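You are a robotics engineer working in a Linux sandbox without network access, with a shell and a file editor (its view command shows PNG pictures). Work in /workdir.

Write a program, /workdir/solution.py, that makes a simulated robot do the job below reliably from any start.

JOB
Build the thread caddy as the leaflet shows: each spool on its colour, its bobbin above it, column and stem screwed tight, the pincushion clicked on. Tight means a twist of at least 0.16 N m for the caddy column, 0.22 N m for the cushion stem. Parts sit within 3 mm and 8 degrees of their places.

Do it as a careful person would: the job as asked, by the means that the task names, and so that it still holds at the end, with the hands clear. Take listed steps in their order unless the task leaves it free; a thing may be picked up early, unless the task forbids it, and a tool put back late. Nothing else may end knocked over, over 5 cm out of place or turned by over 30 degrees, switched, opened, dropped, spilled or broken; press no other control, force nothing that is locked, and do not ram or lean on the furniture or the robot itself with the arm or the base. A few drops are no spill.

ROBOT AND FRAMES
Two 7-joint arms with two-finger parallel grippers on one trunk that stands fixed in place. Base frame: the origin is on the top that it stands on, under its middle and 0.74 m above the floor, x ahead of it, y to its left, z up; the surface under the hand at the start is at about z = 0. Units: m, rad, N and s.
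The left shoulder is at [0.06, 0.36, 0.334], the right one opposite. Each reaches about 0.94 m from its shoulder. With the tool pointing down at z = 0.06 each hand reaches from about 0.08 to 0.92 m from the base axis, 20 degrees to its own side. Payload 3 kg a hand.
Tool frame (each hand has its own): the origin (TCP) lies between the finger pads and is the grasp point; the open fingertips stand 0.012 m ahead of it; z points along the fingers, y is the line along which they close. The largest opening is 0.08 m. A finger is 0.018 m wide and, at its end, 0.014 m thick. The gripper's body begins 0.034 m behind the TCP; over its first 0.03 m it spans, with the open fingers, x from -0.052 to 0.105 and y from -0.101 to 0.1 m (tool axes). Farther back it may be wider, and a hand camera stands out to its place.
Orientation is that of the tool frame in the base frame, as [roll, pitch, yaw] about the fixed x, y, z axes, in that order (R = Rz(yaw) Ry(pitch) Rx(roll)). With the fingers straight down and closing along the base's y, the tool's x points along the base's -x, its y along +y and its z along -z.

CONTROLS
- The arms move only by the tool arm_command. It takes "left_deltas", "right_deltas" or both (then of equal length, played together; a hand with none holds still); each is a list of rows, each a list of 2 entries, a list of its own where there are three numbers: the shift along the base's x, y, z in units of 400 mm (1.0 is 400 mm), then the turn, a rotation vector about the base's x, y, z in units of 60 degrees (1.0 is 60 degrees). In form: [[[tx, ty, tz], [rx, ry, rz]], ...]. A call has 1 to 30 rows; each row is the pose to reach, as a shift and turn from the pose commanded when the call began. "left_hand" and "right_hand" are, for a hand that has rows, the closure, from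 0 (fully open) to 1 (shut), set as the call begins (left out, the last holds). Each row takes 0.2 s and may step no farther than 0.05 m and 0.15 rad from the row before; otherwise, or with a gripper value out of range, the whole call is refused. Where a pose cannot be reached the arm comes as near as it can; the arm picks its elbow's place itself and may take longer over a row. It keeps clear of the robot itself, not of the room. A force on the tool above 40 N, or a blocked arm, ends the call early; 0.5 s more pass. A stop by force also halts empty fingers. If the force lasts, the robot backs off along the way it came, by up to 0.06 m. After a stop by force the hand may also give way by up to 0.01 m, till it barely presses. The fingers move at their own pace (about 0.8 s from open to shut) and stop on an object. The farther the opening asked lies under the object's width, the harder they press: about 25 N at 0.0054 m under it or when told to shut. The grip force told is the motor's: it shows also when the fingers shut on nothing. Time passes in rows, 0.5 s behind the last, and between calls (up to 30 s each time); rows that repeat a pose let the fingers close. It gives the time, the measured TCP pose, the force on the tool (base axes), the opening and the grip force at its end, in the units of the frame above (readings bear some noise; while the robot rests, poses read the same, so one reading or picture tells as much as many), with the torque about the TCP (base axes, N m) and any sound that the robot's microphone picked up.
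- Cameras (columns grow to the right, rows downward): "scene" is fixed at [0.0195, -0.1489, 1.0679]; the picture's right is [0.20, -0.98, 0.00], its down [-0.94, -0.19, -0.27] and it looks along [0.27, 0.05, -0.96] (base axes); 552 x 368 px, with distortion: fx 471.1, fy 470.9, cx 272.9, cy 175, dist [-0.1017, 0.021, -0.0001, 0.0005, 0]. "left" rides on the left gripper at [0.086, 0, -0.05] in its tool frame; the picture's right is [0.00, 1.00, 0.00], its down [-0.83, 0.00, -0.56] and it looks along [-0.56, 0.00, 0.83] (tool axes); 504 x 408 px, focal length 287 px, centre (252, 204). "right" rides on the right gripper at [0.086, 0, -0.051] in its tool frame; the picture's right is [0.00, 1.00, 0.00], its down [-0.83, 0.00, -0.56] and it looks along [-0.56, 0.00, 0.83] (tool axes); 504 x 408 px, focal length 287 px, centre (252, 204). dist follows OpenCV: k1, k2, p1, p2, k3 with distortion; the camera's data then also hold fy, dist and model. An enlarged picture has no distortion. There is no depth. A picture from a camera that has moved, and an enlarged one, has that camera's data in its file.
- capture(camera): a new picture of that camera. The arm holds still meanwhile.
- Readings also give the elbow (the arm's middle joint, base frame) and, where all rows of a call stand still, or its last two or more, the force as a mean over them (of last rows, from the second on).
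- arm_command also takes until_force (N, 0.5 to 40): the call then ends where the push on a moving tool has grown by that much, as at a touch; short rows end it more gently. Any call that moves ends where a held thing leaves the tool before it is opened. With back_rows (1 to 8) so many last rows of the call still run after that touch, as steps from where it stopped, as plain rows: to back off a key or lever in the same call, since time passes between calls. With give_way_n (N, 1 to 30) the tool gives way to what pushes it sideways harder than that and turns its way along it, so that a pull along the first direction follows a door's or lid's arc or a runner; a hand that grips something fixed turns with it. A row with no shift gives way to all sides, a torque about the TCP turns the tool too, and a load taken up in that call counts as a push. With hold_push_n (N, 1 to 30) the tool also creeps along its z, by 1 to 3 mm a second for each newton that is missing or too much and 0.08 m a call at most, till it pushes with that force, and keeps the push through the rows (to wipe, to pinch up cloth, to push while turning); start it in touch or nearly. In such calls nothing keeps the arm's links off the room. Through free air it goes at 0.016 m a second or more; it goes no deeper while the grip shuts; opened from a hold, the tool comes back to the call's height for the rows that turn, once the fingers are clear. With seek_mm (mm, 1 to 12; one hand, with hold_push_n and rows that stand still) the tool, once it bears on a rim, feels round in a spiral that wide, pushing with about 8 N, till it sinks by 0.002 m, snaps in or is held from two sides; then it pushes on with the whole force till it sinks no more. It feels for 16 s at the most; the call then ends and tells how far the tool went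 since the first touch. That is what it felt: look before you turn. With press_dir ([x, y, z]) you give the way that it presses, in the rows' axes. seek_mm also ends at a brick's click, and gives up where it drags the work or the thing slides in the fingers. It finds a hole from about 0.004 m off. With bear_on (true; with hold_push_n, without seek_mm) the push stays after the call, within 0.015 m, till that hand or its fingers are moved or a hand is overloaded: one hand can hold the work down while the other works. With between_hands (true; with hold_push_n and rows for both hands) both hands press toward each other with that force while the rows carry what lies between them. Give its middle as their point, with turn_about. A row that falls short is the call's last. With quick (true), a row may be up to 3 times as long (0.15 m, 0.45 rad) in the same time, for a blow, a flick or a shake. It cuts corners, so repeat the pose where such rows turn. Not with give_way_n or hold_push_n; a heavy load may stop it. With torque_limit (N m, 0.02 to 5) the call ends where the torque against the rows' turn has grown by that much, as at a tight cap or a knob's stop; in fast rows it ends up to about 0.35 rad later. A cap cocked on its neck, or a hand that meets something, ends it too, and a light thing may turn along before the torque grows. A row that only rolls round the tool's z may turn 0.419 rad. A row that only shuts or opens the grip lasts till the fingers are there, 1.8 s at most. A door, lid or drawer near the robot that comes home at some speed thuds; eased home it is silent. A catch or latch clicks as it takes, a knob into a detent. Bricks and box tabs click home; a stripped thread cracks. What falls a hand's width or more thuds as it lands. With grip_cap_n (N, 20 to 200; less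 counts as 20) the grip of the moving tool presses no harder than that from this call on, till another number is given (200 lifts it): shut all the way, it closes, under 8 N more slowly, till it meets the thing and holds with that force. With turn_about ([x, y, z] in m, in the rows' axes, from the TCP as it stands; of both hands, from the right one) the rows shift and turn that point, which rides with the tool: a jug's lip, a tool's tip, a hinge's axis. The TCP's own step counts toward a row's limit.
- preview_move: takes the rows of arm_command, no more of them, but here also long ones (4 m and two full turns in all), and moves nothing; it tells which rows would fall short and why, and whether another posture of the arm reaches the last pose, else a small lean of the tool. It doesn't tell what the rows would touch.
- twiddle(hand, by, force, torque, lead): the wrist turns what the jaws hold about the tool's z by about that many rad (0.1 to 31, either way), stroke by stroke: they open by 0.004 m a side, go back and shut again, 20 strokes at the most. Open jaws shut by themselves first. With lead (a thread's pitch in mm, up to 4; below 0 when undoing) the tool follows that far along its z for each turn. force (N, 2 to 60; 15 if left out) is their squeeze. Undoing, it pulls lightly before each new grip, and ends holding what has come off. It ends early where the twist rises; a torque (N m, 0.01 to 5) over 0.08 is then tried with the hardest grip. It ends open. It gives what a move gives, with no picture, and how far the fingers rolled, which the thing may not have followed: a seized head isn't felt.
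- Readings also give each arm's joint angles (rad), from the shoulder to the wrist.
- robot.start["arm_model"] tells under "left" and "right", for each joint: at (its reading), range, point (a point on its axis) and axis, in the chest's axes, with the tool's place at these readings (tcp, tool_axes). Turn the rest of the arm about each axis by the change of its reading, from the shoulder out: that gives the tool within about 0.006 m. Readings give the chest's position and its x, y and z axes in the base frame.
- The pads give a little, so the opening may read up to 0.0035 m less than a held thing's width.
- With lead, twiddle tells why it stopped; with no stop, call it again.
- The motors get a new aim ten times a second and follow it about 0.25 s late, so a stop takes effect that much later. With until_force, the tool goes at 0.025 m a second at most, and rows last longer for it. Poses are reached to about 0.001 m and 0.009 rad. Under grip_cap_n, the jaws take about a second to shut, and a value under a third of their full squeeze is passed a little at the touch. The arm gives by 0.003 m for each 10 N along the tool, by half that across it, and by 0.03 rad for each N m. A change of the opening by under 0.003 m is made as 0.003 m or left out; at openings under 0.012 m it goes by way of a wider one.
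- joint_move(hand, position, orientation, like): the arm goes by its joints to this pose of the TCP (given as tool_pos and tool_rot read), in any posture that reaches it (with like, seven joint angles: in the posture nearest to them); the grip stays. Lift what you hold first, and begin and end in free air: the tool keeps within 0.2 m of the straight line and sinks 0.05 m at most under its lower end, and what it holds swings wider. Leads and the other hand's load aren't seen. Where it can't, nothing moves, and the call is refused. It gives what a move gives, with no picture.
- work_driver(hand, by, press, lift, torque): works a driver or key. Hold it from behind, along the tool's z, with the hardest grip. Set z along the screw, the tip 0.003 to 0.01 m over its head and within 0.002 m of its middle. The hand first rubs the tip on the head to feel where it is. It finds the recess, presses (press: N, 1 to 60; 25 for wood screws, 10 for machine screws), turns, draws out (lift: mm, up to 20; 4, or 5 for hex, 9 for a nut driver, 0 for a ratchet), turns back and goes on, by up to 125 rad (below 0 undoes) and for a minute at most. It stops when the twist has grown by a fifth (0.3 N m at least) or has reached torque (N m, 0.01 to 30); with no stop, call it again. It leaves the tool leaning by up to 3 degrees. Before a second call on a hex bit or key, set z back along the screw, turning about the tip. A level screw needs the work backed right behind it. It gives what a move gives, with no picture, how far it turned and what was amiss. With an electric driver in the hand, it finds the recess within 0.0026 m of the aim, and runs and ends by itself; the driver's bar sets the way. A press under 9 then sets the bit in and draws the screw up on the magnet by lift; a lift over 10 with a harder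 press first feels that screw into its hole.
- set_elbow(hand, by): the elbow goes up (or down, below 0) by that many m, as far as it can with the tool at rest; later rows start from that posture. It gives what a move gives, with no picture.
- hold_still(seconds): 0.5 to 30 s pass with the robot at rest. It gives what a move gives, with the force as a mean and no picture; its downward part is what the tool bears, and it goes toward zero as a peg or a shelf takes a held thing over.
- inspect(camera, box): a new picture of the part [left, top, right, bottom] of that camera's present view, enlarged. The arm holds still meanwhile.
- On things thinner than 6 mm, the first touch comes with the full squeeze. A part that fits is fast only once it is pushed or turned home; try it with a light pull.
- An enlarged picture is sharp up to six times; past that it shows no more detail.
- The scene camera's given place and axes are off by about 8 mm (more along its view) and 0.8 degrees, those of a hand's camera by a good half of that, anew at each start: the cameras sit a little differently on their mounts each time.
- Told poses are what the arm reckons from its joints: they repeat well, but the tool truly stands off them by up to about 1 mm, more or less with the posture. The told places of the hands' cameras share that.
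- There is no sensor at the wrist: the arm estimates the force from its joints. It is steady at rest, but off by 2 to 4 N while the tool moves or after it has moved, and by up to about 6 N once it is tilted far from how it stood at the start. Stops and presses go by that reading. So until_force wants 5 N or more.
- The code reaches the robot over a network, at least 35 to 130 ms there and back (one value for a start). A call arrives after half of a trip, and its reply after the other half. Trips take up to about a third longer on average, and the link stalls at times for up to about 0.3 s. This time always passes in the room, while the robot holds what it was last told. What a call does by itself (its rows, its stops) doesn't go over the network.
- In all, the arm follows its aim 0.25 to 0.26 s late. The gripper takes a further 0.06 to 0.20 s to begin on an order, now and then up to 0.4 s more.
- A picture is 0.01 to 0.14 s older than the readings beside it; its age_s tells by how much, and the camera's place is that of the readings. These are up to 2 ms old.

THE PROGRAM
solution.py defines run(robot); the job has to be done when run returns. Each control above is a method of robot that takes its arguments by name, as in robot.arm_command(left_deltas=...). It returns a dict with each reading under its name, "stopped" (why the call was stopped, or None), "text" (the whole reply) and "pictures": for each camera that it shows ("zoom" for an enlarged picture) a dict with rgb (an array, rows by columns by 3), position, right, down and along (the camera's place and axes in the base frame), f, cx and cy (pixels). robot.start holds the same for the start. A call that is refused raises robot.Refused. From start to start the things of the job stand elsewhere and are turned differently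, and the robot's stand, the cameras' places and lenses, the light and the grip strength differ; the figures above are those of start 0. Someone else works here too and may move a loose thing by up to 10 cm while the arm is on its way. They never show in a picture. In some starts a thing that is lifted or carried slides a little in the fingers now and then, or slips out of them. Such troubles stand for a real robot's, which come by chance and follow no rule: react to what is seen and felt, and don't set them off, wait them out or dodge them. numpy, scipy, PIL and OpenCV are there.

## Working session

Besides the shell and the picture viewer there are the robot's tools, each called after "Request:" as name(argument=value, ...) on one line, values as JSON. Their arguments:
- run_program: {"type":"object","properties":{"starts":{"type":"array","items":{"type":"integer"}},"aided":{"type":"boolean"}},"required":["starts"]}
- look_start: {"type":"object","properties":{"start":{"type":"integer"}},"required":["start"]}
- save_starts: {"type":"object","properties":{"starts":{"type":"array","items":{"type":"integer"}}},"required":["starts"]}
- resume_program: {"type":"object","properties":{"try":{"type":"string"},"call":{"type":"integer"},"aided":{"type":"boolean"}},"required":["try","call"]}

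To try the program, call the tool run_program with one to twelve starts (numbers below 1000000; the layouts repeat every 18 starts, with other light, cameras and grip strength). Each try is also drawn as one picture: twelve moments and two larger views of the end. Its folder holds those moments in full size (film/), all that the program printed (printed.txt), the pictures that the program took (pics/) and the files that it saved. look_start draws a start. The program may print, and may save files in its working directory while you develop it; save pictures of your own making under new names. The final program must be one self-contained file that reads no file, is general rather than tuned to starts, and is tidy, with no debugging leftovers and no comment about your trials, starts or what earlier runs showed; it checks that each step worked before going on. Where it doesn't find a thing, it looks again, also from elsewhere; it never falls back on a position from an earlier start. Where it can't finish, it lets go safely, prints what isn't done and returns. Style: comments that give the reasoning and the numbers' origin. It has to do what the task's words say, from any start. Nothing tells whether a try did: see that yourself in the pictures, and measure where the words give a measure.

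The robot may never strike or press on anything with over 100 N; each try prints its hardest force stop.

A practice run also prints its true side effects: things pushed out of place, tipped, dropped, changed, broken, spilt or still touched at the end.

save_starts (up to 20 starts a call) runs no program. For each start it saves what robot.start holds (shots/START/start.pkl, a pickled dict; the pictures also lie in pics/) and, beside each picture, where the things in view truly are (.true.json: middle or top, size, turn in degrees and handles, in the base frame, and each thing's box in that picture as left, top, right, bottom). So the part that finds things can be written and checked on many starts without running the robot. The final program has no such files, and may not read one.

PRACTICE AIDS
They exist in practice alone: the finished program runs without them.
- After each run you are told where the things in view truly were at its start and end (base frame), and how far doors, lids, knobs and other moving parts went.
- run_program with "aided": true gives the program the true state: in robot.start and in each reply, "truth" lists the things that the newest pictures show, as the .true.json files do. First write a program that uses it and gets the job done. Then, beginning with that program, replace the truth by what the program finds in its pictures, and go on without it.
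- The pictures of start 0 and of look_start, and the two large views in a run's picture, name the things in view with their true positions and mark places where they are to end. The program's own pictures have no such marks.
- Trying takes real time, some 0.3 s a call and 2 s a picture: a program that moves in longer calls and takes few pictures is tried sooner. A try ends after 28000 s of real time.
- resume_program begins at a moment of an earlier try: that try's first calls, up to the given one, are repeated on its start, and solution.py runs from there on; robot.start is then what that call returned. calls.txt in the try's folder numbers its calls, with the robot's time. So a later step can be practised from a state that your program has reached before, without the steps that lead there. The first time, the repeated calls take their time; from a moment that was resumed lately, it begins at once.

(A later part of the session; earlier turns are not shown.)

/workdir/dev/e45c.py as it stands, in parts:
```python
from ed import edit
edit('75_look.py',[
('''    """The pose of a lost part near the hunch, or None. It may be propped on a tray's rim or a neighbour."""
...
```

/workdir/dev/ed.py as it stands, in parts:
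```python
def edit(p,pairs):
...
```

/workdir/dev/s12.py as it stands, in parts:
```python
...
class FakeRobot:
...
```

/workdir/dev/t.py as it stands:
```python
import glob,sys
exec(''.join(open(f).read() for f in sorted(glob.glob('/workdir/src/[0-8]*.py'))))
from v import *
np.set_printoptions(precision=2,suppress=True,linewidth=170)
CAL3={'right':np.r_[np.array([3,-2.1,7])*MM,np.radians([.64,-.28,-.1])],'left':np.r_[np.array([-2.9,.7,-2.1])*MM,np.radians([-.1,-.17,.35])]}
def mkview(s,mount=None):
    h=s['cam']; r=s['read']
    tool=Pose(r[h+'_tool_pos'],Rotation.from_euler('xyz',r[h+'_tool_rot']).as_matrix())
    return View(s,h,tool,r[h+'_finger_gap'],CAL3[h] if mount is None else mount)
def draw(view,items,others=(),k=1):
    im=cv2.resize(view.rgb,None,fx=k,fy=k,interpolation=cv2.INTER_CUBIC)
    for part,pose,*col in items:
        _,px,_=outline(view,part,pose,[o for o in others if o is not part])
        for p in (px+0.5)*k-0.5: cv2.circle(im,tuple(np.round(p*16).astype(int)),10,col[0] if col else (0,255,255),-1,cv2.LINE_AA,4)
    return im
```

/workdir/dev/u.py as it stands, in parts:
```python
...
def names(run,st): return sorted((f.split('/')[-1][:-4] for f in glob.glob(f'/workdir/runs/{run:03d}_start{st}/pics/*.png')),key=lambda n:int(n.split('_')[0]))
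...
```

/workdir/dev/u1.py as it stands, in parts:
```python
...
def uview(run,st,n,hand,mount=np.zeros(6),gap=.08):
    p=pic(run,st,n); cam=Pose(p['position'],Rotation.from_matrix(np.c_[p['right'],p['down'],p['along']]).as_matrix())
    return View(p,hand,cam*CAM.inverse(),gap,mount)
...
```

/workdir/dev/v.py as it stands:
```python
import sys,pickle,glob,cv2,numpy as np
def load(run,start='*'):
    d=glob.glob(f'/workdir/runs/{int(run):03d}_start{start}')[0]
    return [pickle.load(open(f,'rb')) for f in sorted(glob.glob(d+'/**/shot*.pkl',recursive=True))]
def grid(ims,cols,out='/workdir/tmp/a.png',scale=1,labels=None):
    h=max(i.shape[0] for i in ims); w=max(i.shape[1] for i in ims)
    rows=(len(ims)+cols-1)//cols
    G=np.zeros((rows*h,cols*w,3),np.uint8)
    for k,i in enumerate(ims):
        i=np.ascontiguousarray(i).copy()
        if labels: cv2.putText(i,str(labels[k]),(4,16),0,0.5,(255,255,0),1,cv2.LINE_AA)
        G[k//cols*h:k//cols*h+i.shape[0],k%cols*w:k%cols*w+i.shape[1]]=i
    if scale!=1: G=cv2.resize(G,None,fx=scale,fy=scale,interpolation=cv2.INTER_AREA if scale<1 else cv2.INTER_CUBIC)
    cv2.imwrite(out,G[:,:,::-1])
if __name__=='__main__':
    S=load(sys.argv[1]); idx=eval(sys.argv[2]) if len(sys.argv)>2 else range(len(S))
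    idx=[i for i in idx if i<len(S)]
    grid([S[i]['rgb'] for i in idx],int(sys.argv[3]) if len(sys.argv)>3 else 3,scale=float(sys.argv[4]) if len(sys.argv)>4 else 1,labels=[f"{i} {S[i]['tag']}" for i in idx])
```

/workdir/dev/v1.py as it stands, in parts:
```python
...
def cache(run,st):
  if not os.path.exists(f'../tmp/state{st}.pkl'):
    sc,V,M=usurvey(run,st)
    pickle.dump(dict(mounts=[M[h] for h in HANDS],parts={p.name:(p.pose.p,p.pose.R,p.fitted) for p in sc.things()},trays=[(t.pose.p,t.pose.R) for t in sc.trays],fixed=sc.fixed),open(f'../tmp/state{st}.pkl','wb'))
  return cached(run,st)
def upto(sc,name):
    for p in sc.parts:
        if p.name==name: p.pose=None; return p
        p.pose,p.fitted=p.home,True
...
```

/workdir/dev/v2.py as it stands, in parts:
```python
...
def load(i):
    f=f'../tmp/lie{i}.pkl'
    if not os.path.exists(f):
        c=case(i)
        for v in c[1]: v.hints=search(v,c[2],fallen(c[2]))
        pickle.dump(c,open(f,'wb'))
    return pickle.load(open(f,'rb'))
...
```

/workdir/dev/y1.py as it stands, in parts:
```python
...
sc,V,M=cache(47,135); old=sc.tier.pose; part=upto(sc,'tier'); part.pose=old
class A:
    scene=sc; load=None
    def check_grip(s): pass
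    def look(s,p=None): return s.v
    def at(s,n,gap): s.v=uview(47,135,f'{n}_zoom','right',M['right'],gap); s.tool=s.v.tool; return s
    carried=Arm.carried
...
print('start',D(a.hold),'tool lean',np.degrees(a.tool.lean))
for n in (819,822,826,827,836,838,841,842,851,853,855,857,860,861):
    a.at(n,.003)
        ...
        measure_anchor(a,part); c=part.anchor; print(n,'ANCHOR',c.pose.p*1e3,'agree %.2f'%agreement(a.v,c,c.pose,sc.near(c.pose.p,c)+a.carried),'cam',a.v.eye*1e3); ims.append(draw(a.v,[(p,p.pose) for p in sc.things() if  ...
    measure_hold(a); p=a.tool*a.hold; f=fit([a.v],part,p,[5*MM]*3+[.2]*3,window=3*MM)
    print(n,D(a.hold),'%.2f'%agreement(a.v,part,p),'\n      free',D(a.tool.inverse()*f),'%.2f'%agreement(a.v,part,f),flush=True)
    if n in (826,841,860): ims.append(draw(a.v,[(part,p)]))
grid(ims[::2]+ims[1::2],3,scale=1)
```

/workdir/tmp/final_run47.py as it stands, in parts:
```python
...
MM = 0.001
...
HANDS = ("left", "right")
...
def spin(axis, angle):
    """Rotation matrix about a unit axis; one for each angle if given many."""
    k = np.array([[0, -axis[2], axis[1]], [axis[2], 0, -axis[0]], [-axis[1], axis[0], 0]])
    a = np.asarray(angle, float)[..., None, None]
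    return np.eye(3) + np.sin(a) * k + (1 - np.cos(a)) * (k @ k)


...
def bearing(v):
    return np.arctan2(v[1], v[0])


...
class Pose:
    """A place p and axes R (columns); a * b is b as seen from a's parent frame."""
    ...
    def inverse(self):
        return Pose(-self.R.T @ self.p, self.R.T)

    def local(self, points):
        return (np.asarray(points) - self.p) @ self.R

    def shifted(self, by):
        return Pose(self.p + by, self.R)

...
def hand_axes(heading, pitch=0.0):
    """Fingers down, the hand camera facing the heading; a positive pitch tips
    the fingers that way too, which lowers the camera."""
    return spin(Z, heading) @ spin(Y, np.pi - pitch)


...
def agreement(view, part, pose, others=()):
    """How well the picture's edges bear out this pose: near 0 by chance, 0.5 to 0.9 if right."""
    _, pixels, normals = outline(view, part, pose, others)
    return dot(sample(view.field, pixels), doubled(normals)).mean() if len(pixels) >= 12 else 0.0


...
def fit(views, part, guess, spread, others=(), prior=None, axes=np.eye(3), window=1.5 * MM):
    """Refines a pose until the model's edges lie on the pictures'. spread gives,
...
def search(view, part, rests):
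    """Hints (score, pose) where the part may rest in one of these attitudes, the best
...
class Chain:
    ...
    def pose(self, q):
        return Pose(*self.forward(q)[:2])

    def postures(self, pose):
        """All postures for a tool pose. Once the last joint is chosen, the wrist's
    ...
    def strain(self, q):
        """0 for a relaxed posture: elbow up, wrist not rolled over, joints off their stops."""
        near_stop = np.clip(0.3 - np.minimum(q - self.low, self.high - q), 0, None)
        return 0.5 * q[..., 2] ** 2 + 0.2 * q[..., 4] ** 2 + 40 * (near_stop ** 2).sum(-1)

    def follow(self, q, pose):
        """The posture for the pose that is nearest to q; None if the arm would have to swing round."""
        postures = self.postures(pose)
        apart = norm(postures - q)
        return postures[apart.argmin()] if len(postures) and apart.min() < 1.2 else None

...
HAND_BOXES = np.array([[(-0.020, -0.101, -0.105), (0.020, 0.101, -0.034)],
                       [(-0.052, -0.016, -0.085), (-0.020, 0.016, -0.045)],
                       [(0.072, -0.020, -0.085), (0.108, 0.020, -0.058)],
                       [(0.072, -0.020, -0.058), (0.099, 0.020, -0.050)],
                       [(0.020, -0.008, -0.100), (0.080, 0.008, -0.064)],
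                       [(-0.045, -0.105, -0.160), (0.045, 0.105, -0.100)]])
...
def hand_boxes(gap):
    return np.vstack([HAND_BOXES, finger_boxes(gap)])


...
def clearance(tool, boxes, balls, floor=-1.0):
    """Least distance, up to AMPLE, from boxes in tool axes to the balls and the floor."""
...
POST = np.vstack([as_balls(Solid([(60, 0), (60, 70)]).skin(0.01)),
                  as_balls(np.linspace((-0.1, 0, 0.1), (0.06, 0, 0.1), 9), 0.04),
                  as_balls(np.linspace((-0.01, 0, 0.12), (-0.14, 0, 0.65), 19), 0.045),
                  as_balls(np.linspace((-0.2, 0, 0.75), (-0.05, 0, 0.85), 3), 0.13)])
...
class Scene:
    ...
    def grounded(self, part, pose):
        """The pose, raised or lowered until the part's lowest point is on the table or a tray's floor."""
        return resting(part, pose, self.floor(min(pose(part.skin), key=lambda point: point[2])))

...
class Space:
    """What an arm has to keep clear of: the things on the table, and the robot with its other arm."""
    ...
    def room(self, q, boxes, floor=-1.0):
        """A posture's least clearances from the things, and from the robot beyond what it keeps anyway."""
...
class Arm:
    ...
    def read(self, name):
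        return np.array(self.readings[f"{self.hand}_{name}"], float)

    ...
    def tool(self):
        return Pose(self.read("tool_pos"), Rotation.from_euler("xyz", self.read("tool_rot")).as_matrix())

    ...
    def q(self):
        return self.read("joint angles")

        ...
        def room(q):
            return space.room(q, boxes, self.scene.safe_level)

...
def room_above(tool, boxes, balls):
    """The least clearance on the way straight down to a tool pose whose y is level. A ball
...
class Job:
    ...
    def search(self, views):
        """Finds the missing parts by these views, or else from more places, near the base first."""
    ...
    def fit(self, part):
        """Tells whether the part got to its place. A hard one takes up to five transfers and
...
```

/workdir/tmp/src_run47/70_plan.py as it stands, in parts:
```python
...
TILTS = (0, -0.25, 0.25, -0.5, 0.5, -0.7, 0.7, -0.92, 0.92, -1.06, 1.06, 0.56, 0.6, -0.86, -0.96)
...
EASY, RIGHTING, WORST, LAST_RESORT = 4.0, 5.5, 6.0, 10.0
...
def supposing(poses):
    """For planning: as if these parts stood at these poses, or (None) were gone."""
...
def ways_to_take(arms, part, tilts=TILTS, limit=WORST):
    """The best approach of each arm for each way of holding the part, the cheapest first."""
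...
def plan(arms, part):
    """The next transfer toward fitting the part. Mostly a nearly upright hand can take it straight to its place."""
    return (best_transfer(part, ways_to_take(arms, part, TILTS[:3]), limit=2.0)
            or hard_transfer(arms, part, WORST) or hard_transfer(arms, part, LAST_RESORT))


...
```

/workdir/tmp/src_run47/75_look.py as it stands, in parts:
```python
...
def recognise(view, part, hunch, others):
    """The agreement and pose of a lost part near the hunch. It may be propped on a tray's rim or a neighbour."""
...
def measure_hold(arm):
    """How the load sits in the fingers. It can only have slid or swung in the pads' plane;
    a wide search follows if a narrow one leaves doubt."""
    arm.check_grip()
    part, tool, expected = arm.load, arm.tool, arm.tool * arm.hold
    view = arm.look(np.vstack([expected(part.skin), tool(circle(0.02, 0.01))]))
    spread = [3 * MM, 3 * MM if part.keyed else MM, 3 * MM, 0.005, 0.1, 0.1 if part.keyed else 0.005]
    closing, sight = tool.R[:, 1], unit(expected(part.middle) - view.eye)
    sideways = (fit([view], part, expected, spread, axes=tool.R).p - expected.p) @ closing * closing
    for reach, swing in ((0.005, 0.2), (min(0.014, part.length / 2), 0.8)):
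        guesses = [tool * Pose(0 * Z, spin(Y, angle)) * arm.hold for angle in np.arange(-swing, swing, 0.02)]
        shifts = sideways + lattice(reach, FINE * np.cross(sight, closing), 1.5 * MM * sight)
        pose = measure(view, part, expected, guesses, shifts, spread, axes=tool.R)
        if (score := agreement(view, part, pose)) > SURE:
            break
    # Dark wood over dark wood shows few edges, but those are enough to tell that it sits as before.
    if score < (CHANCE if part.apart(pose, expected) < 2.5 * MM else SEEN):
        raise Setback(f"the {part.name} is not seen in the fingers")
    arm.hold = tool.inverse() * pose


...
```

View /workdir/tmp/a.png

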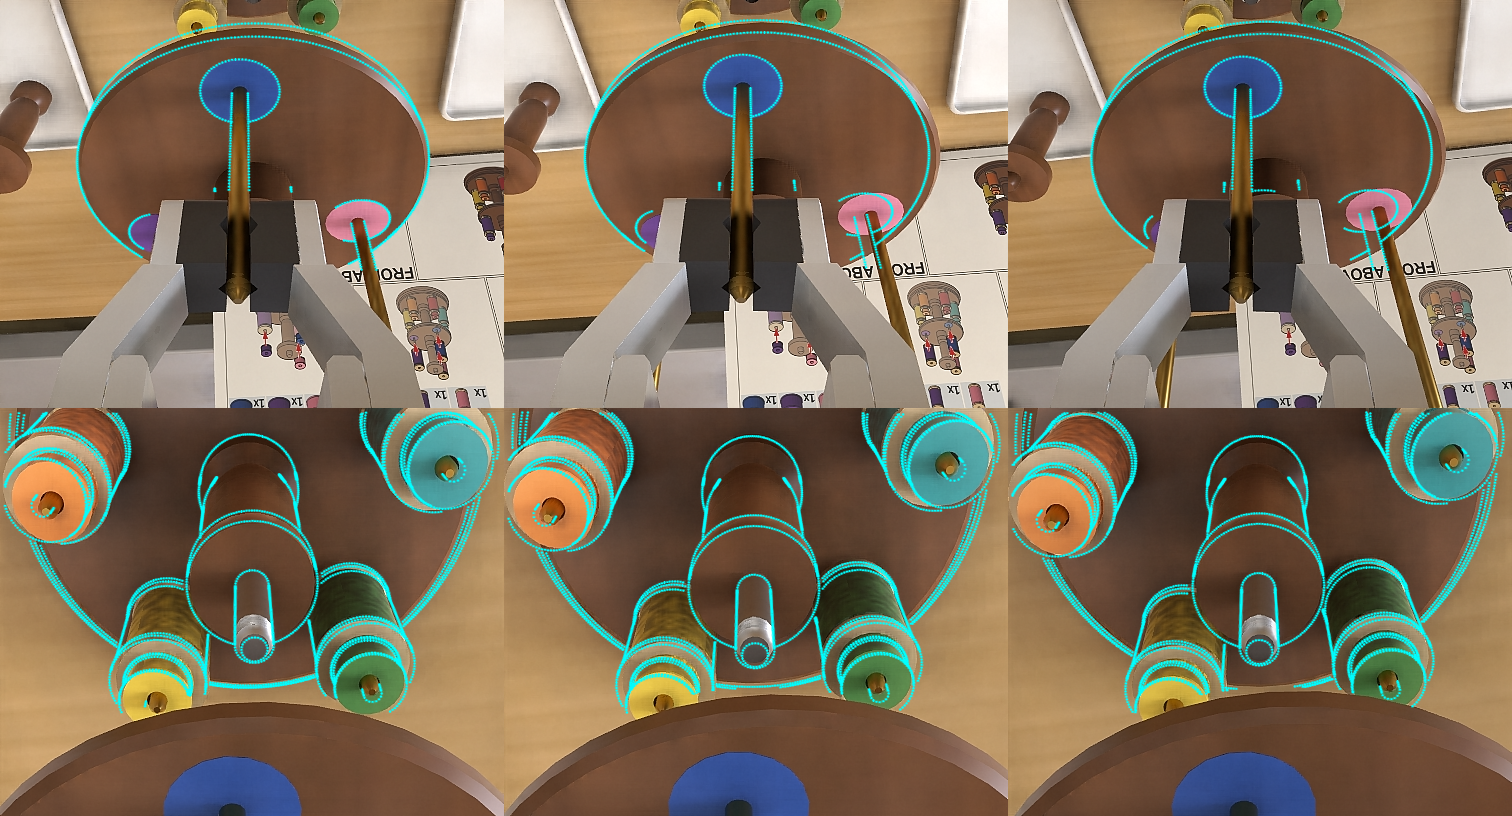

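```bash
cd /workdir/dev; sed -n 253,330p ../src/70_plan.py; cat > e47.py <<'E'
from ed import edit
edit('75_look.py',[
('''    """How the load sits in the fingers. It can only have slid or swung in the pads' plane;
    a wide search follows if a narrow one leaves doubt."""
''','''    """How the load sits in the fingers. It can only have slid or swung in the pads' plane, and the tier
    can also have turned about the peg that it is held by. A wide search follows if a narrow one leaves doubt."""
'''),
('''        guesses = [tool * Pose(0 * Z, spin(Y, angle)) * arm.hold for angle in np.arange(-swing, swing, 0.02)]
''','''        turns = [spin(Y, angle) for angle in np.arange(-swing, swing, 0.02)]
        if part.keyed:
            turns += [spin(Y, angle) @ spin(arm.hold.axis, twist)
                      for angle in (-0.03, 0, 0.03) for twist in np.arange(-swing / 2, swing / 2, 0.015)]
        guesses = [tool * Pose(0 * Z, R) * arm.hold for R in turns]
'''),
('''    sideways = (fit([view], part, expected, spread, axes=tool.R).p - expected.p) @ closing * closing
''','''    gripped = expected.local(tool.p)
    sideways = (fit([view], part, expected, spread, axes=tool.R)(gripped * part.keyed)
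                - expected(gripped * part.keyed)) @ closing * closing
''')][:2])
E
python e47.py; python - <<'E'
s=open('y1.py').read()
s=s.replace("class A:","""import u1
S=FakeRobot(135%18).start; p0=pic(47,135,'000_right')
u1.CAM=Pose(S['right_tool_pos'],Rotation.from_euler('xyz',S['right_tool_rot']).as_matrix()).inverse()*Pose(p0['position'],Rotation.from_matrix(np.c_[p0['right'],p0['down'],p0['along']]).as_matrix()); print('CAM',u1.CAM.p*1e3,u1.CAM.axis)
class A:""").replace("measure_hold(a);","t0=time.time(); measure_hold(a);").replace("""'\\n      free',D(a.tool.inverse()*f),'%.2f'%agreement(a.v,part,f)""","'%.1fs'%(time.time()-t0)").replace("(819,822,826,827,836,838,841,842,851,853,855,857,860,861)","(819,826,827,836,841,842,851,860,861)")
open('y1.py','w').write(s)
E
cat > y2.py <<'E'
from v1 import *
import time
sc,V,M=cache(47,139); part=upto(sc,'column'); part.pose=Pose(*pickle.load(open('../tmp/col139.pkl','rb')))
job=Job(FakeRobot(139%18)); job.scene=sc
for a in job.arms: a.scene=sc
D=lambda w:(w.arm.hand,round(float(w.cost),1),round(np.degrees(bearing(-w.tool.R[:,0]))),round(float(np.arcsin(-w.tool.R[2,0])),2),part.pose.local(w.tool.p)*1e3)
for n,h in itertools.product((184,258),HANDS):
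    v=uview(47,139,f'{n}_zoom',h,M[h]); s,q=max((recognise(v,part,part.pose.shifted(d*X),[]) for d in (0,-.008)),key=lambda r:r[0]); print(n,h,round(s,2),q.p*1e3,q(part.length*Z)*1e3,v.eye)
    with supposing({part:sc.grounded(part,q)}):
        t=time.time(); print('   takes',[D(w) for w in ways_to_take(job.arms,part,TILTS,LAST_RESORT)[:3]]); T=plan(job.arms,part); print('   plan',T and (D(T.take),T.spot and T.spot.p),time.time()-t,flush=True)
E
export OMP_NUM_THREADS=1; (python y1.py > ../tmp/o1 2>&1 & timeout 100 python y2.py > ../tmp/o2 2>&1; wait); cat ../tmp/o1 ../tmp/o2
```

```text
def hard_transfer(arms, part, limit):
    """To its place if any grip makes that easy, else by way of a better spot,
    else a neighbour that is in the way goes aside first."""
    takes = ways_to_take(arms, part, TILTS, limit)
    best = best_transfer(part, takes)
    cost = best.cost if best else np.inf
    if cost < (RIGHTING if part.pose.lies else EASY):
        return best
    first = righting(arms, part, takes) if part.pose.lies else relay(arms, part, takes, cost - 1)
    return first or clearing(arms, part, takes[0].cost - 1.5 if takes else limit) or best


def relay(arms, part, takes, limit):
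    """A transfer to a spot from which the part gets home, if both together cost less than the limit."""
    for spot in free_spots(arms, part)[:6]:
        if first := best_transfer(part, takes, spot, limit - 1):
            with supposing({part: spot}):
                if best_transfer(part, ways_to_take(arms, part, TILTS[:5]), limit=min(WORST, limit - first.cost)):
                    return first
    return None


def righting(arms, part, takes):
    """A transfer that stands a fallen part up, or else lays it where that can be done."""
    def stand_up(ways, limit):
        return next(filter(None, (best_transfer(part, ways, spot, limit) for spot in spots)), None)

    spots = (free_spots(arms, part, ROOMY) or free_spots(arms, part))[:3]
    if transfer := stand_up(takes, RIGHTING):
        return transfer
    for bed in beds(arms, part):
        if transfer := best_transfer(part, takes, bed):
            with supposing({part: bed}):
                if stand_up(ways_to_take(arms, part, TILTS[4:8]), RIGHTING - 0.5):
                    return transfer
    return stand_up(takes, 2 * WORST)


def clearing(arms, part, limit):
    """A transfer that takes a loose neighbour out of the way of an approach cheaper than the limit."""
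    loose = [p for p in arms[0].scene.near(part.pose.p, part) if not p.fitted]
    with supposing(dict.fromkeys(loose)):
        takes = ways_to_take(arms, part)
    if not takes or takes[0].cost >= limit:
        return None
    boxes = hand_boxes(opening(part, takes[0].hold))
    room = {p: room_above(takes[0].tool, boxes, as_balls(p.pose(p.skin))) for p in loose}
    for neighbour in sorted((p for p in loose if room[p] < 0.008), key=room.get):
        ways = ways_to_take(arms, neighbour)
        for spot in [s for s in free_spots(arms, neighbour) if norm(s.p - part.pose.p) > 0.16][:4]:
            if transfer := best_transfer(neighbour, ways, spot):
                return transfer
    return None


def viewpoint(arm, points, distance, headings, others=()):
    """An easy posture in which the camera is aimed at the points from this far, past the others; or None."""
    space, options = Space(arm), []
    for heading, pitch in itertools.product(headings, (0, -0.25, 0.25, -0.5)):
        axes = hand_axes(heading, pitch)
        tool = Pose(points.mean(0) - axes @ (CAMERA + distance * CAMERA_AXIS), axes)
        postures = arm.chain.postures(tool)
        if len(postures) and not any(o.hides(points, tool(CAMERA), o.pose, MM).any() for o in others):
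            q = postures[arm.chain.strain(postures).argmin()]
            if tool.p[0] > arm.chain.shoulder[0] and space.room(q, arm.boxes(), arm.scene.safe_level).min() > 0.02:
                options.append((arm.chain.strain(q) + abs(pitch) + arm.misgiving(tool), q))
    cost, q = min(options, key=lambda o: o[0], default=(np.inf, None))
    return q if cost < 2 else None


CAM [ 203.68   26.37 -121.19] [-0.56  0.    0.83]
811 [ 438.35 -277.05    3.94] 3.6376651319431046
814 [ 438.29 -276.34    3.91] 3.780769028236869
start [-44.95   3.38  70.95] sw 0.1 side 0.1 yaw 175.6 peg [ 0. -0.  0.] tool lean 179.90398394234174
Traceback (most recent call last):
  File "/workdir/dev/y1.py", line 22, in <module>
    t0=time.time(); measure_hold(a); p=a.tool*a.hold; f=fit([a.v],part,p,[5*MM]*3+[.2]*3,window=3*MM)
                    ~~~~~~~~~~~~^^^
  File "<string>", line 1818, in measure_hold
t.Setback: the tier is not seen in the fingers
184 left 0.55 [52.05 35.28 17.17] [ 84.31 152.94  17.17] [0.04 0.08 0.26]
   takes [('left', 7.5, -105, 0.25, array([-1.35, -0.  , 91.  ])), ('left', 8.4, -105, 0.25, array([-5.85, -0.  , 91.  ])), ('left', 9.4, -105, 0.25, array([-9.85, -0.  , 91.  ]))]
   plan (('left', 7.5, -105, 0.25, array([-1.35, -0.  , 91.  ])), array([ 0.61, -0.04,  0.02])) 3.8289215564727783
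184 right 0.59 [43.52 32.39 16.21] [ 75.38 150.15  16.21] [0.04 0.08 0.25]
   takes []
   plan None 3.318004608154297
258 left 0.57 [51.53 35.33 18.56] [ 85.03 152.64  18.56] [0.04 0.08 0.26]
   takes [('left', 7.0, -106, 0.25, array([-1.35,  0.  , 91.  ])), ('left', 8.2, -106, 0.25, array([-5.85,  0.  , 91.  ])), ('left', 9.6, -106, 0.25, array([-9.85,  0.  , 91.  ]))]
   plan (('left', 7.0, -106, 0.25, array([-1.35,  0.  , 91.  ])), array([ 0.61, -0.04,  0.02])) 3.7901530265808105
258 right 0.6 [43.84 32.39 16.32] [ 75.92 150.1   16.32] [0.04 0.08 0.25]
   takes []
   plan None 3.329258918762207
```

View /workdir/tmp/a.png

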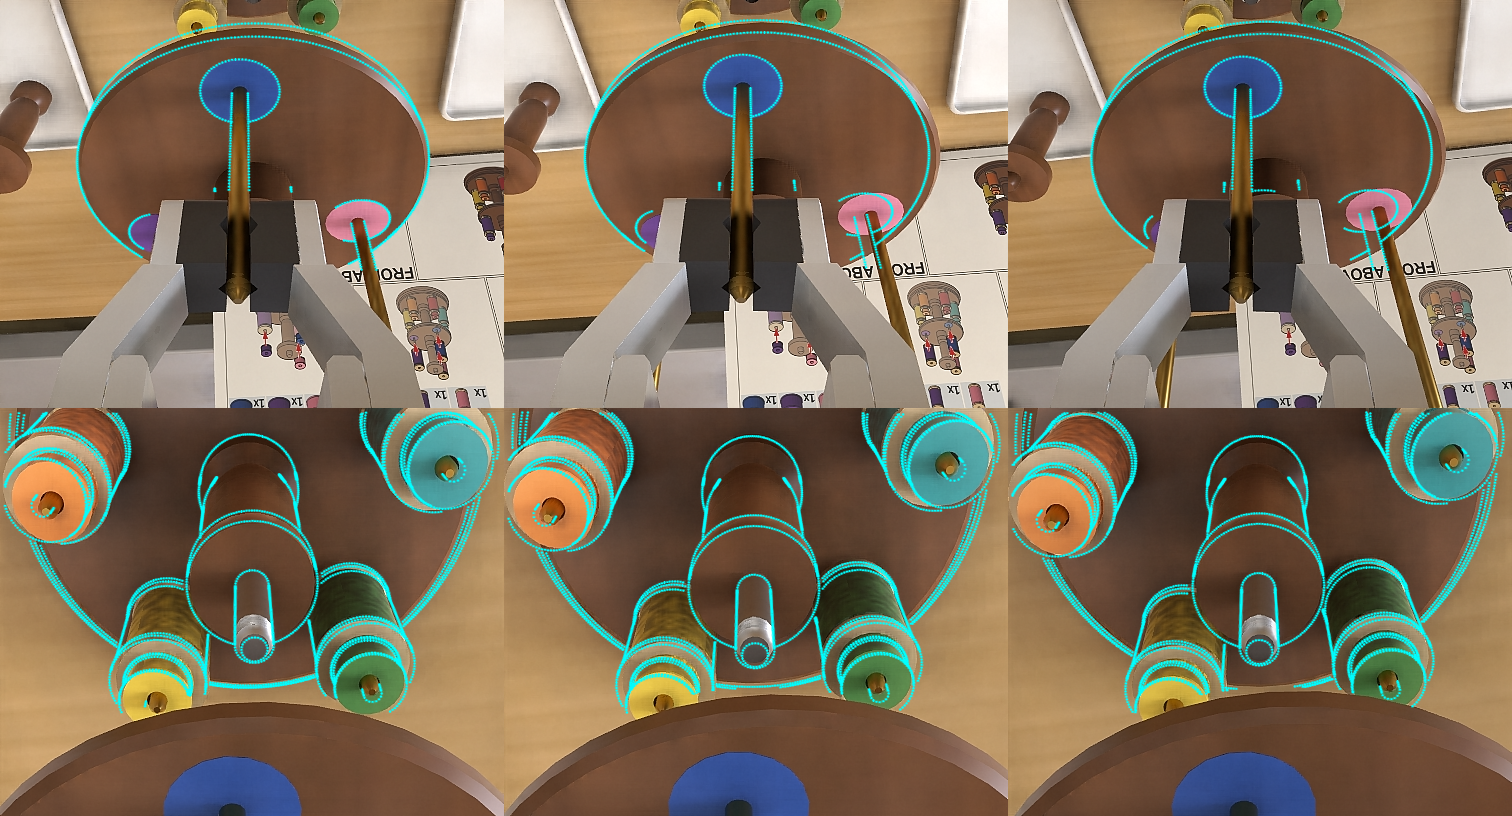

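Request:
save_starts(starts=[135,139])

```text
shots/135: start.pkl, pics/000_scene.true.json, pics/000_right.true.json, pics/000_left.true.json
shots/139: start.pkl, pics/000_scene.true.json, pics/000_right.true.json, pics/000_left.true.json
```

```bash
cd /workdir/dev; sed -i 's/FakeRobot(135%18)/FakeRobot(135)/' y1.py
cat > y2.py <<'E'
from v1 import *
import t as T_,time
sc,V,M=cache(47,139); part=upto(sc,'column'); part.pose=Pose(*pickle.load(open('../tmp/col139.pkl','rb')))
job=Job(FakeRobot(139)); job.scene=sc
for a in job.arms: a.scene=sc
D=lambda w:(w.arm.hand,round(float(w.cost),1),round(np.degrees(bearing(-w.tool.R[:,0]))),round(float(np.arcsin(-w.tool.R[2,0])),2),round(part.pose.local(w.tool.p)[2]*1e3))
v=uview(47,139,'184_zoom','right',M['right']); s,q=recognise(v,part,part.pose.shifted(-.008*X),[]); part.pose=sc.grounded(part,q)
for tilt in (.12,.3,.33,.36,.39,.42,.45,-.37,-.6,-.8): print(tilt,[D(w) for w in ways_to_take(job.arms,part,(tilt,),LAST_RESORT)[:2]])
T_.TILTS=TILTS+(-.37,.37); T=plan(job.arms,part); print('plan',T and (D(T.take),D(T.put),T.spot and T.spot.p))
E
export OMP_NUM_THREADS=1; (python y1.py > ../tmp/o1 2>&1 & timeout 100 python y2.py > ../tmp/o2 2>&1; wait); cat ../tmp/o1 ../tmp/o2
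```

```text
CAM [ 203.68   26.37 -121.19] [-0.56  0.    0.83]
811 [ 438.35 -277.05    3.94] 3.6376651319431046
814 [ 438.29 -276.34    3.91] 3.780769028236869
start [-44.95   3.38  70.95] sw 0.1 side 0.1 yaw 175.6 peg [ 0. -0.  0.] tool lean 179.90398394234174
Traceback (most recent call last):
  File "/workdir/dev/y1.py", line 22, in <module>
    t0=time.time(); measure_hold(a); p=a.tool*a.hold; f=fit([a.v],part,p,[5*MM]*3+[.2]*3,window=3*MM)
                    ~~~~~~~~~~~~^^^
  File "<string>", line 1818, in measure_hold
t.Setback: the tier is not seen in the fingers
0.12 []
0.3 []
0.33 []
0.36 []
0.39 []
0.42 []
0.45 []
-0.37 []
-0.6 []
-0.8 []
plan None
```

View /workdir/tmp/a.png

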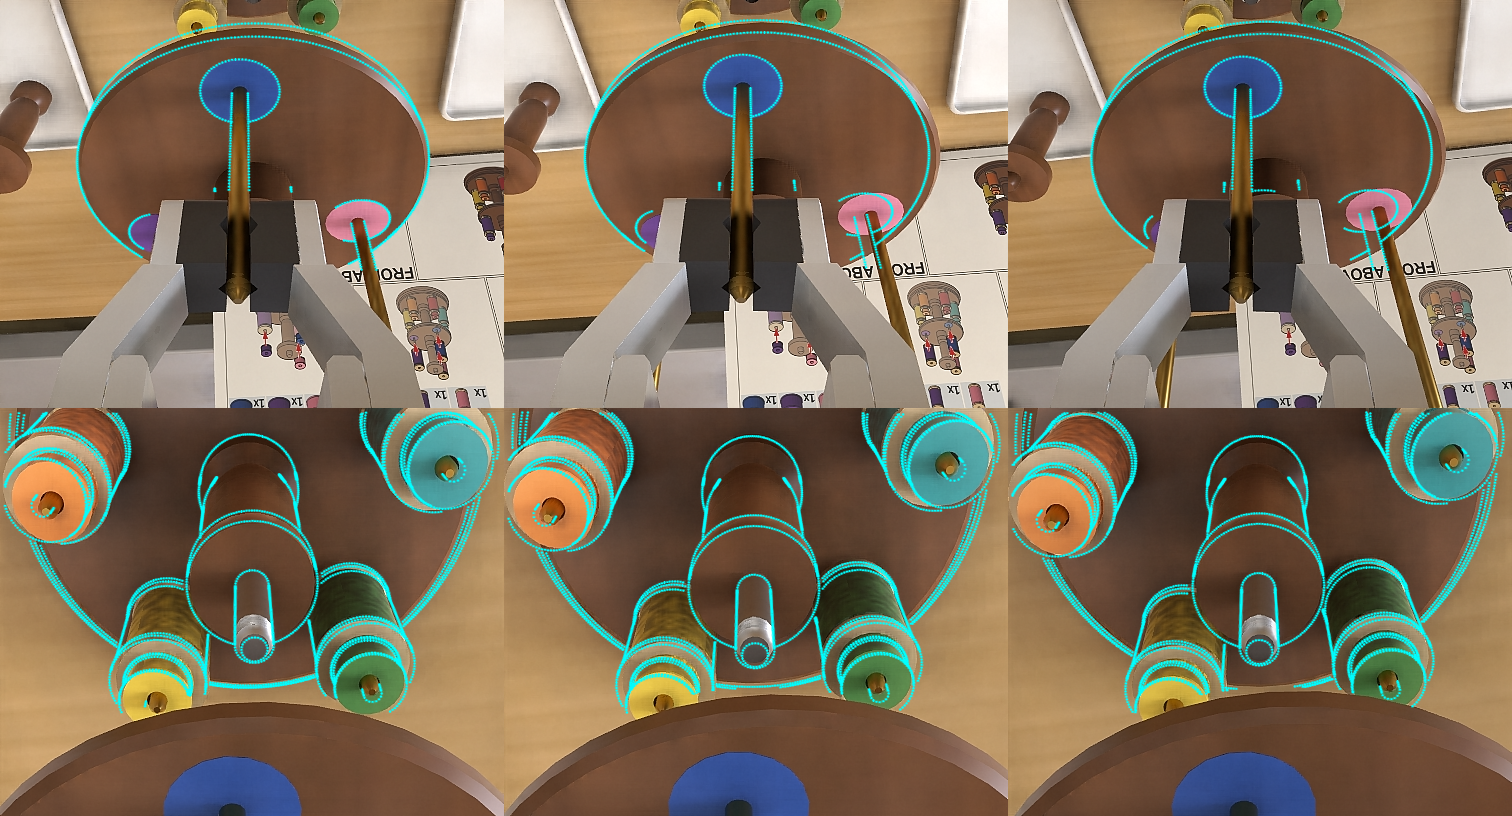

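```bash
cd /workdir/dev; grep -n "class FakeRobot" -A12 s12.py | cut -c1-200; sed -i "s|S=FakeRobot(135).start|S=pickle.load(open('/workdir/shots/135/start.pkl','rb'))|; s|p0=pic(47,135,'000_right')|p0=S['pictures']['right']|" y1.py
python - <<'E'
s=open('y2.py').read(); s=s[:s.index('for tilt in')]+'''
pickle.dump((part.pose.p,part.pose.R),open('../tmp/col139r.pkl','wb'))
for hd,tilt,place in [(hd,t,p) for hd,ts in ((-1,(.25,.37,.5)),(1,(-.7,-.8))) for t in ts for p in (.091,.108)]:
    tool=Pose(part.pose(place*Z),hand_axes(bearing(hd*part.pose.axis),tilt)); line=f'{hd} {tilt} {place} above {room_above(tool,hand_boxes(.041),POST[POST[:,2]>0])*1e3:.0f}'
    for a in job.arms:
        sp=Space(a,but=part); P=a.chain.postures(tool); P=P[np.argsort(a.chain.strain(P))]; line+=f' | {a.hand} {len(P)} hand {clearance(tool,HAND_BOXES,sp.robot)*1e3:.0f}'
        R=np.array([sp.room(q,HAND_BOXES) for q in P[::3]])
        if len(P): k=R.min(1).argmax(); line+=f' first {a.chain.strain(P[0]):.1f} {R[0]*1e3} best #{3*k} {a.chain.strain(P[3*k]):.1f} {R[k]*1e3} up {a.chain.follow(P[3*k],tool.shifted(.13*Z)) is not None}'
    print(line)
'''
open('y2.py','w').write(s)
E
export OMP_NUM_THREADS=1; (python y1.py > ../tmp/o1 2>&1 & timeout 100 python y2.py > ../tmp/o2 2>&1; wait); cat ../tmp/o1 ../tmp/o2
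```

```text
3:class FakeRobot:
4-    def __init__(s,st): s.start=pickle.load(open(f'/workdir/shots/{st%18}/start.pkl','rb'))
5-def world(st):
6-    rb=FakeRobot(st); rd=dict(rb.start)
7-    sc=Scene(rb.start); arms=[Arm(rb,h,rd,sc) for h in HANDS]; arms[0].other,arms[1].other=arms[1],arms[0]
8-    for h in HANDS: rd[h+'_joint angles']=PARKED
9-    st_files=sorted(glob.glob(f'/workdir/runs/*_start{st}/state.pkl'))
10-    if st_files and not os.path.exists(f'../tmp/scene{st}.pkl'):
11-        D=pickle.load(open(st_files[-1],'rb')); d=([D['parts'][p.name][:2] if p.name in D['parts'] else None for p in (sc.base,*sc.parts)],D['trays'])
12-    else:
13-      try: d=pickle.load(open(f'../tmp/scene{st}.pkl','rb'))
14-      except FileNotFoundError:
15-        S,V,B,out=prep(st); sc.base.pose=B.pose; sc.find_surroundings(V); sc.find_parts(V)
CAM [ 86.9   -0.03 -51.7 ] [-0.56  0.    0.83]
811 [ 438.35 -277.05    3.94] 3.6376651319431046
814 [ 438.03 -276.29    3.94] 3.774010435922449
start [-44.95   3.37  70.95] sw 0.1 side 0.1 yaw 175.6 peg [ 0. -0. -0.] tool lean 179.90398394234174
819 [-49.37   3.04  76.15] sw 0.0 side 0.2 yaw 175.4 peg [-4.52 -0.3   5.14] 0.75 8.7s
826 [-48.86   3.06  75.88] sw -0.3 side -0.0 yaw 174.5 peg [-4.48 -1.24  4.62] 0.77 0.9s
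827 ANCHOR [311.19  14.04  21.67] agree 0.52 cam [240.54  11.46 293.52]
836 [-48.39   5.03  76.03] sw -0.5 side -0.1 yaw 172.2 peg [-4.45 -1.24  4.64] 0.77 0.8s
841 [-48.21   5.27  76.11] sw -0.6 side -0.0 yaw 171.7 peg [-4.44 -1.24  4.64] 0.76 0.9s
842 ANCHOR [311.    13.84  21.48] agree 0.55 cam [237.65  14.64 296.22]
851 [-47.84   6.53  76.17] sw -0.8 side -0.0 yaw 170.2 peg [-4.44 -1.19  4.6 ] 0.77 0.8s
860 [-47.42   7.5   76.29] sw -0.9 side -0.0 yaw 168.8 peg [-4.39 -1.25  4.61] 0.78 0.8s
861 ANCHOR [311.54  13.91  21.75] agree 0.61 cam [238.29  17.31 300.11]
-1 0.25 0.091 above -4 | left 102 hand 34 first 2.0 [ 8.33 17.3 ] best #69 5.0 [36.17 17.31] up True | right 85 hand 34 first 0.0 [-36.08  17.32] best #45 1.1 [13.14 17.32] up True
-1 0.25 0.108 above 11 | left 85 hand 25 first 2.6 [20.81  7.88] best #63 5.6 [8.98 7.94] up True | right 83 hand 25 first 0.0 [-26.49   7.91] best #57 3.0 [14.26  7.95] up True
-1 0.37 0.091 above 2 | left 75 hand 26 first 3.4 [30.2   8.54] best #48 5.7 [12.59  8.59] up False | right 84 hand 26 first 0.0 [-20.03   8.59] best #54 2.8 [9.7  8.64] up True
-1 0.37 0.108 above 17 | left 42 hand 15 first 4.3 [40.   -2.44] best #30 6.8 [40.   -2.36] up False | right 83 hand 15 first 0.0 [-11.41  -2.4 ] best #81 5.4 [ 5.96 -2.35] up True
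-1 0.5 0.091 above 9 | left 21 hand 19 first 5.7 [40.    1.56] best #6 5.9 [40.    1.57] up False | right 84 hand 19 first 0.0 [-6.11  1.59] best #81 4.5 [16.89  1.65] up True
-1 0.5 0.108 above 24 | left 0 hand 10 | right 83 hand 10 first 0.0 [ 2.91 -6.76] best #60 3.1 [37.69 -6.73] up True
1 -0.7 0.091 above -11 | left 0 hand 21 | right 90 hand 21 first 0.0 [12.33  0.54] best #87 4.8 [36.23  0.6 ] up True
1 -0.7 0.108 above 4 | left 0 hand 5 | right 87 hand 5 first 0.0 [ 19.35 -11.83] best #42 0.8 [ 32.2 -11.8] up True
1 -0.8 0.091 above -1 | left 35 hand 13 first 4.7 [ 33.87 -17.29] best #27 8.7 [ 22.62 -17.27] up False | right 88 hand 13 first 0.0 [ 20.82 -17.32] best #87 5.6 [ 33.92 -17.26] up True
1 -0.8 0.108 above 14 | left 40 hand 0 first 4.4 [ 25.27 -28.13] best #39 8.2 [ 16.29 -28.13] up False | right 85 hand 0 first 0.0 [ 21.41 -28.16] best #81 4.7 [ 29.89 -28.11] up True
```

```bash
cd /workdir/dev; for f in ../runs/03[4567]_*/log.txt; do grep -A40 "====  tier" $f | grep -m1 HOLD; done | head -12; sed -n 26,52p ../runs/047_start135/calls.txt | awk '{printf "%s %s %s;",$1,$2,substr($4,1,4)}'; echo
cat > y3.py <<'E'
from v1 import *
sc,V,M=cache(47,135); N=[n for n in names(47,135) if not n.startswith('000')]; ims=[]
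for k,n in enumerate(N[:17]):
    h=n.split('_')[1] if k<8 else 'right' if k<12 else 'left'; v=uview(47,135,n,h,M[h]); s,p=(search(v,sc.base,[Pose(0*Z,sc.base.pose.R)]) or [(0,sc.base.pose)])[0]
    f=fit([v],sc.base,p,[.01,.01,.01,.02,.02,.05],window=3*MM)
    print(n,h,v.eye,'search %.2f'%s,'free',f.p*1e3,'%.2f'%agreement(v,sc.base,f),'joint %.2f'%agreement(v,sc.base,sc.base.pose))
    if 8<=k<16: ims.append(draw(v,[(sc.base,sc.base.pose)]))
old=cv2.imread('../tmp/a.png')[...,::-1]; ims+=[np.ascontiguousarray(old[:408,504*i:504*i+504]) for i in range(3)]
grid(ims,4,scale=.8)
E
python y3.py
```

```text
  HOLD 0.89 [40.85 -18.60 70.22 | sw 0.1 side -0.2]
  HOLD 0.81 [-41.48 -15.03 71.03 | sw 0.0 side -0.1]
  HOLD 0.92 [41.48 17.96 70.87 | sw -0.0 side 0.0]
  HOLD 0.91 [44.31 0.88 69.74 | sw 0.2 side 0.1]
  HOLD 0.91 [40.14 20.20 70.92 | sw 0.2 side 0.2]
  HOLD 0.90 [36.56 -26.08 71.23 | sw 0.4 side -0.1]
  HOLD 0.73 [-40.82 -18.92 71.14 | sw 0.2 side 0.2]
  HOLD 0.76 [-24.03 37.36 70.40 | sw 0.3 side 0.2]
  HOLD 0.73 [-41.26 -17.62 70.65 | sw 0.2 side 0.1]
  HOLD 0.78 [-23.58 37.88 71.34 | sw 0.1 side 0.1]
  HOLD 0.90 [5.55 44.78 71.41 | sw 0.1 side 0.1]
  HOLD 0.92 [44.18 5.35 70.78 | sw 0.3 side 0.1]
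26 37.1 capt;27 44.9 join;28 44.9 insp;29 48.5 join;30 48.6 insp;31 52.5 join;32 52.5 insp;33 56.6 join;34 60.6 join;35 60.6 insp;36 64.1 join;37 66.0 join;38 68.0 join;39 69.7 join;40 71.5 join;41 73.1 join;42 73.2 insp;43 75.9 join;44 76.0 insp;45 79.7 join;46 83.3 join;47 83.4 insp;48 87.3 join;49 87.3 insp;50 103.6 join;51 106.0 join;52 107.7 join;
005_left left [0.34 0.45 0.45] search 0.26 free [424.73 350.26   1.51] 0.17 joint 0.65
007_left left [0.34 0.12 0.45] search 0.75 free [309.41  15.11  -0.17] 0.82 joint 0.82
011_left left [ 0.5  -0.    0.44] search 0.73 free [309.47  14.9   -0.19] 0.78 joint 0.79
014_left left [0.5  0.4  0.44] search 0.44 free [308.09  16.19  -0.96] 0.76 joint 0.70
022_right right [ 0.35 -0.3   0.45] search 0.58 free [309.42  15.74   0.99] 0.85 joint 0.82
024_right right [0.35 0.   0.45] search 0.85 free [309.24  14.92  -0.11] 0.85 joint 0.85
028_right right [0.5  0.2  0.44] search 0.72 free [309.02  15.24  -0.59] 0.79 joint 0.79
032_right right [ 0.5  -0.25  0.44] search 0.73 free [308.82  15.48  -0.64] 0.84 joint 0.83
035_zoom right [0.43 0.08 0.24] search 0.70 free [309.18  15.2    0.11] 0.87 joint 0.86
037_zoom right [ 0.31 -0.12  0.24] search 0.71 free [309.31  14.99   0.03] 0.86 joint 0.85
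040_zoom right [0.19 0.08 0.24] search 0.73 free [309.41  15.06  -0.12] 0.88 joint 0.87
044_zoom right [0.38 0.13 0.24] search 0.69 free [309.37  15.19  -0.09] 0.87 joint 0.87
053_zoom left [0.43 0.08 0.25] search 0.71 free [309.    15.04  -0.28] 0.89 joint 0.88
055_zoom left [ 0.4  -0.15  0.21] search 0.69 free [309.06  15.07  -0.71] 0.89 joint 0.89
059_zoom left [0.17 0.02 0.25] search 0.75 free [309.43  15.15  -0.42] 0.89 joint 0.89
062_zoom left [0.38 0.14 0.25] search 0.71 free [309.33  14.83  -0.64] 0.89 joint 0.89
071_zoom left [0.46 0.42 0.33] search 0.00 free [309.21  15.04  -0.36] 0.00 joint 0.00
```

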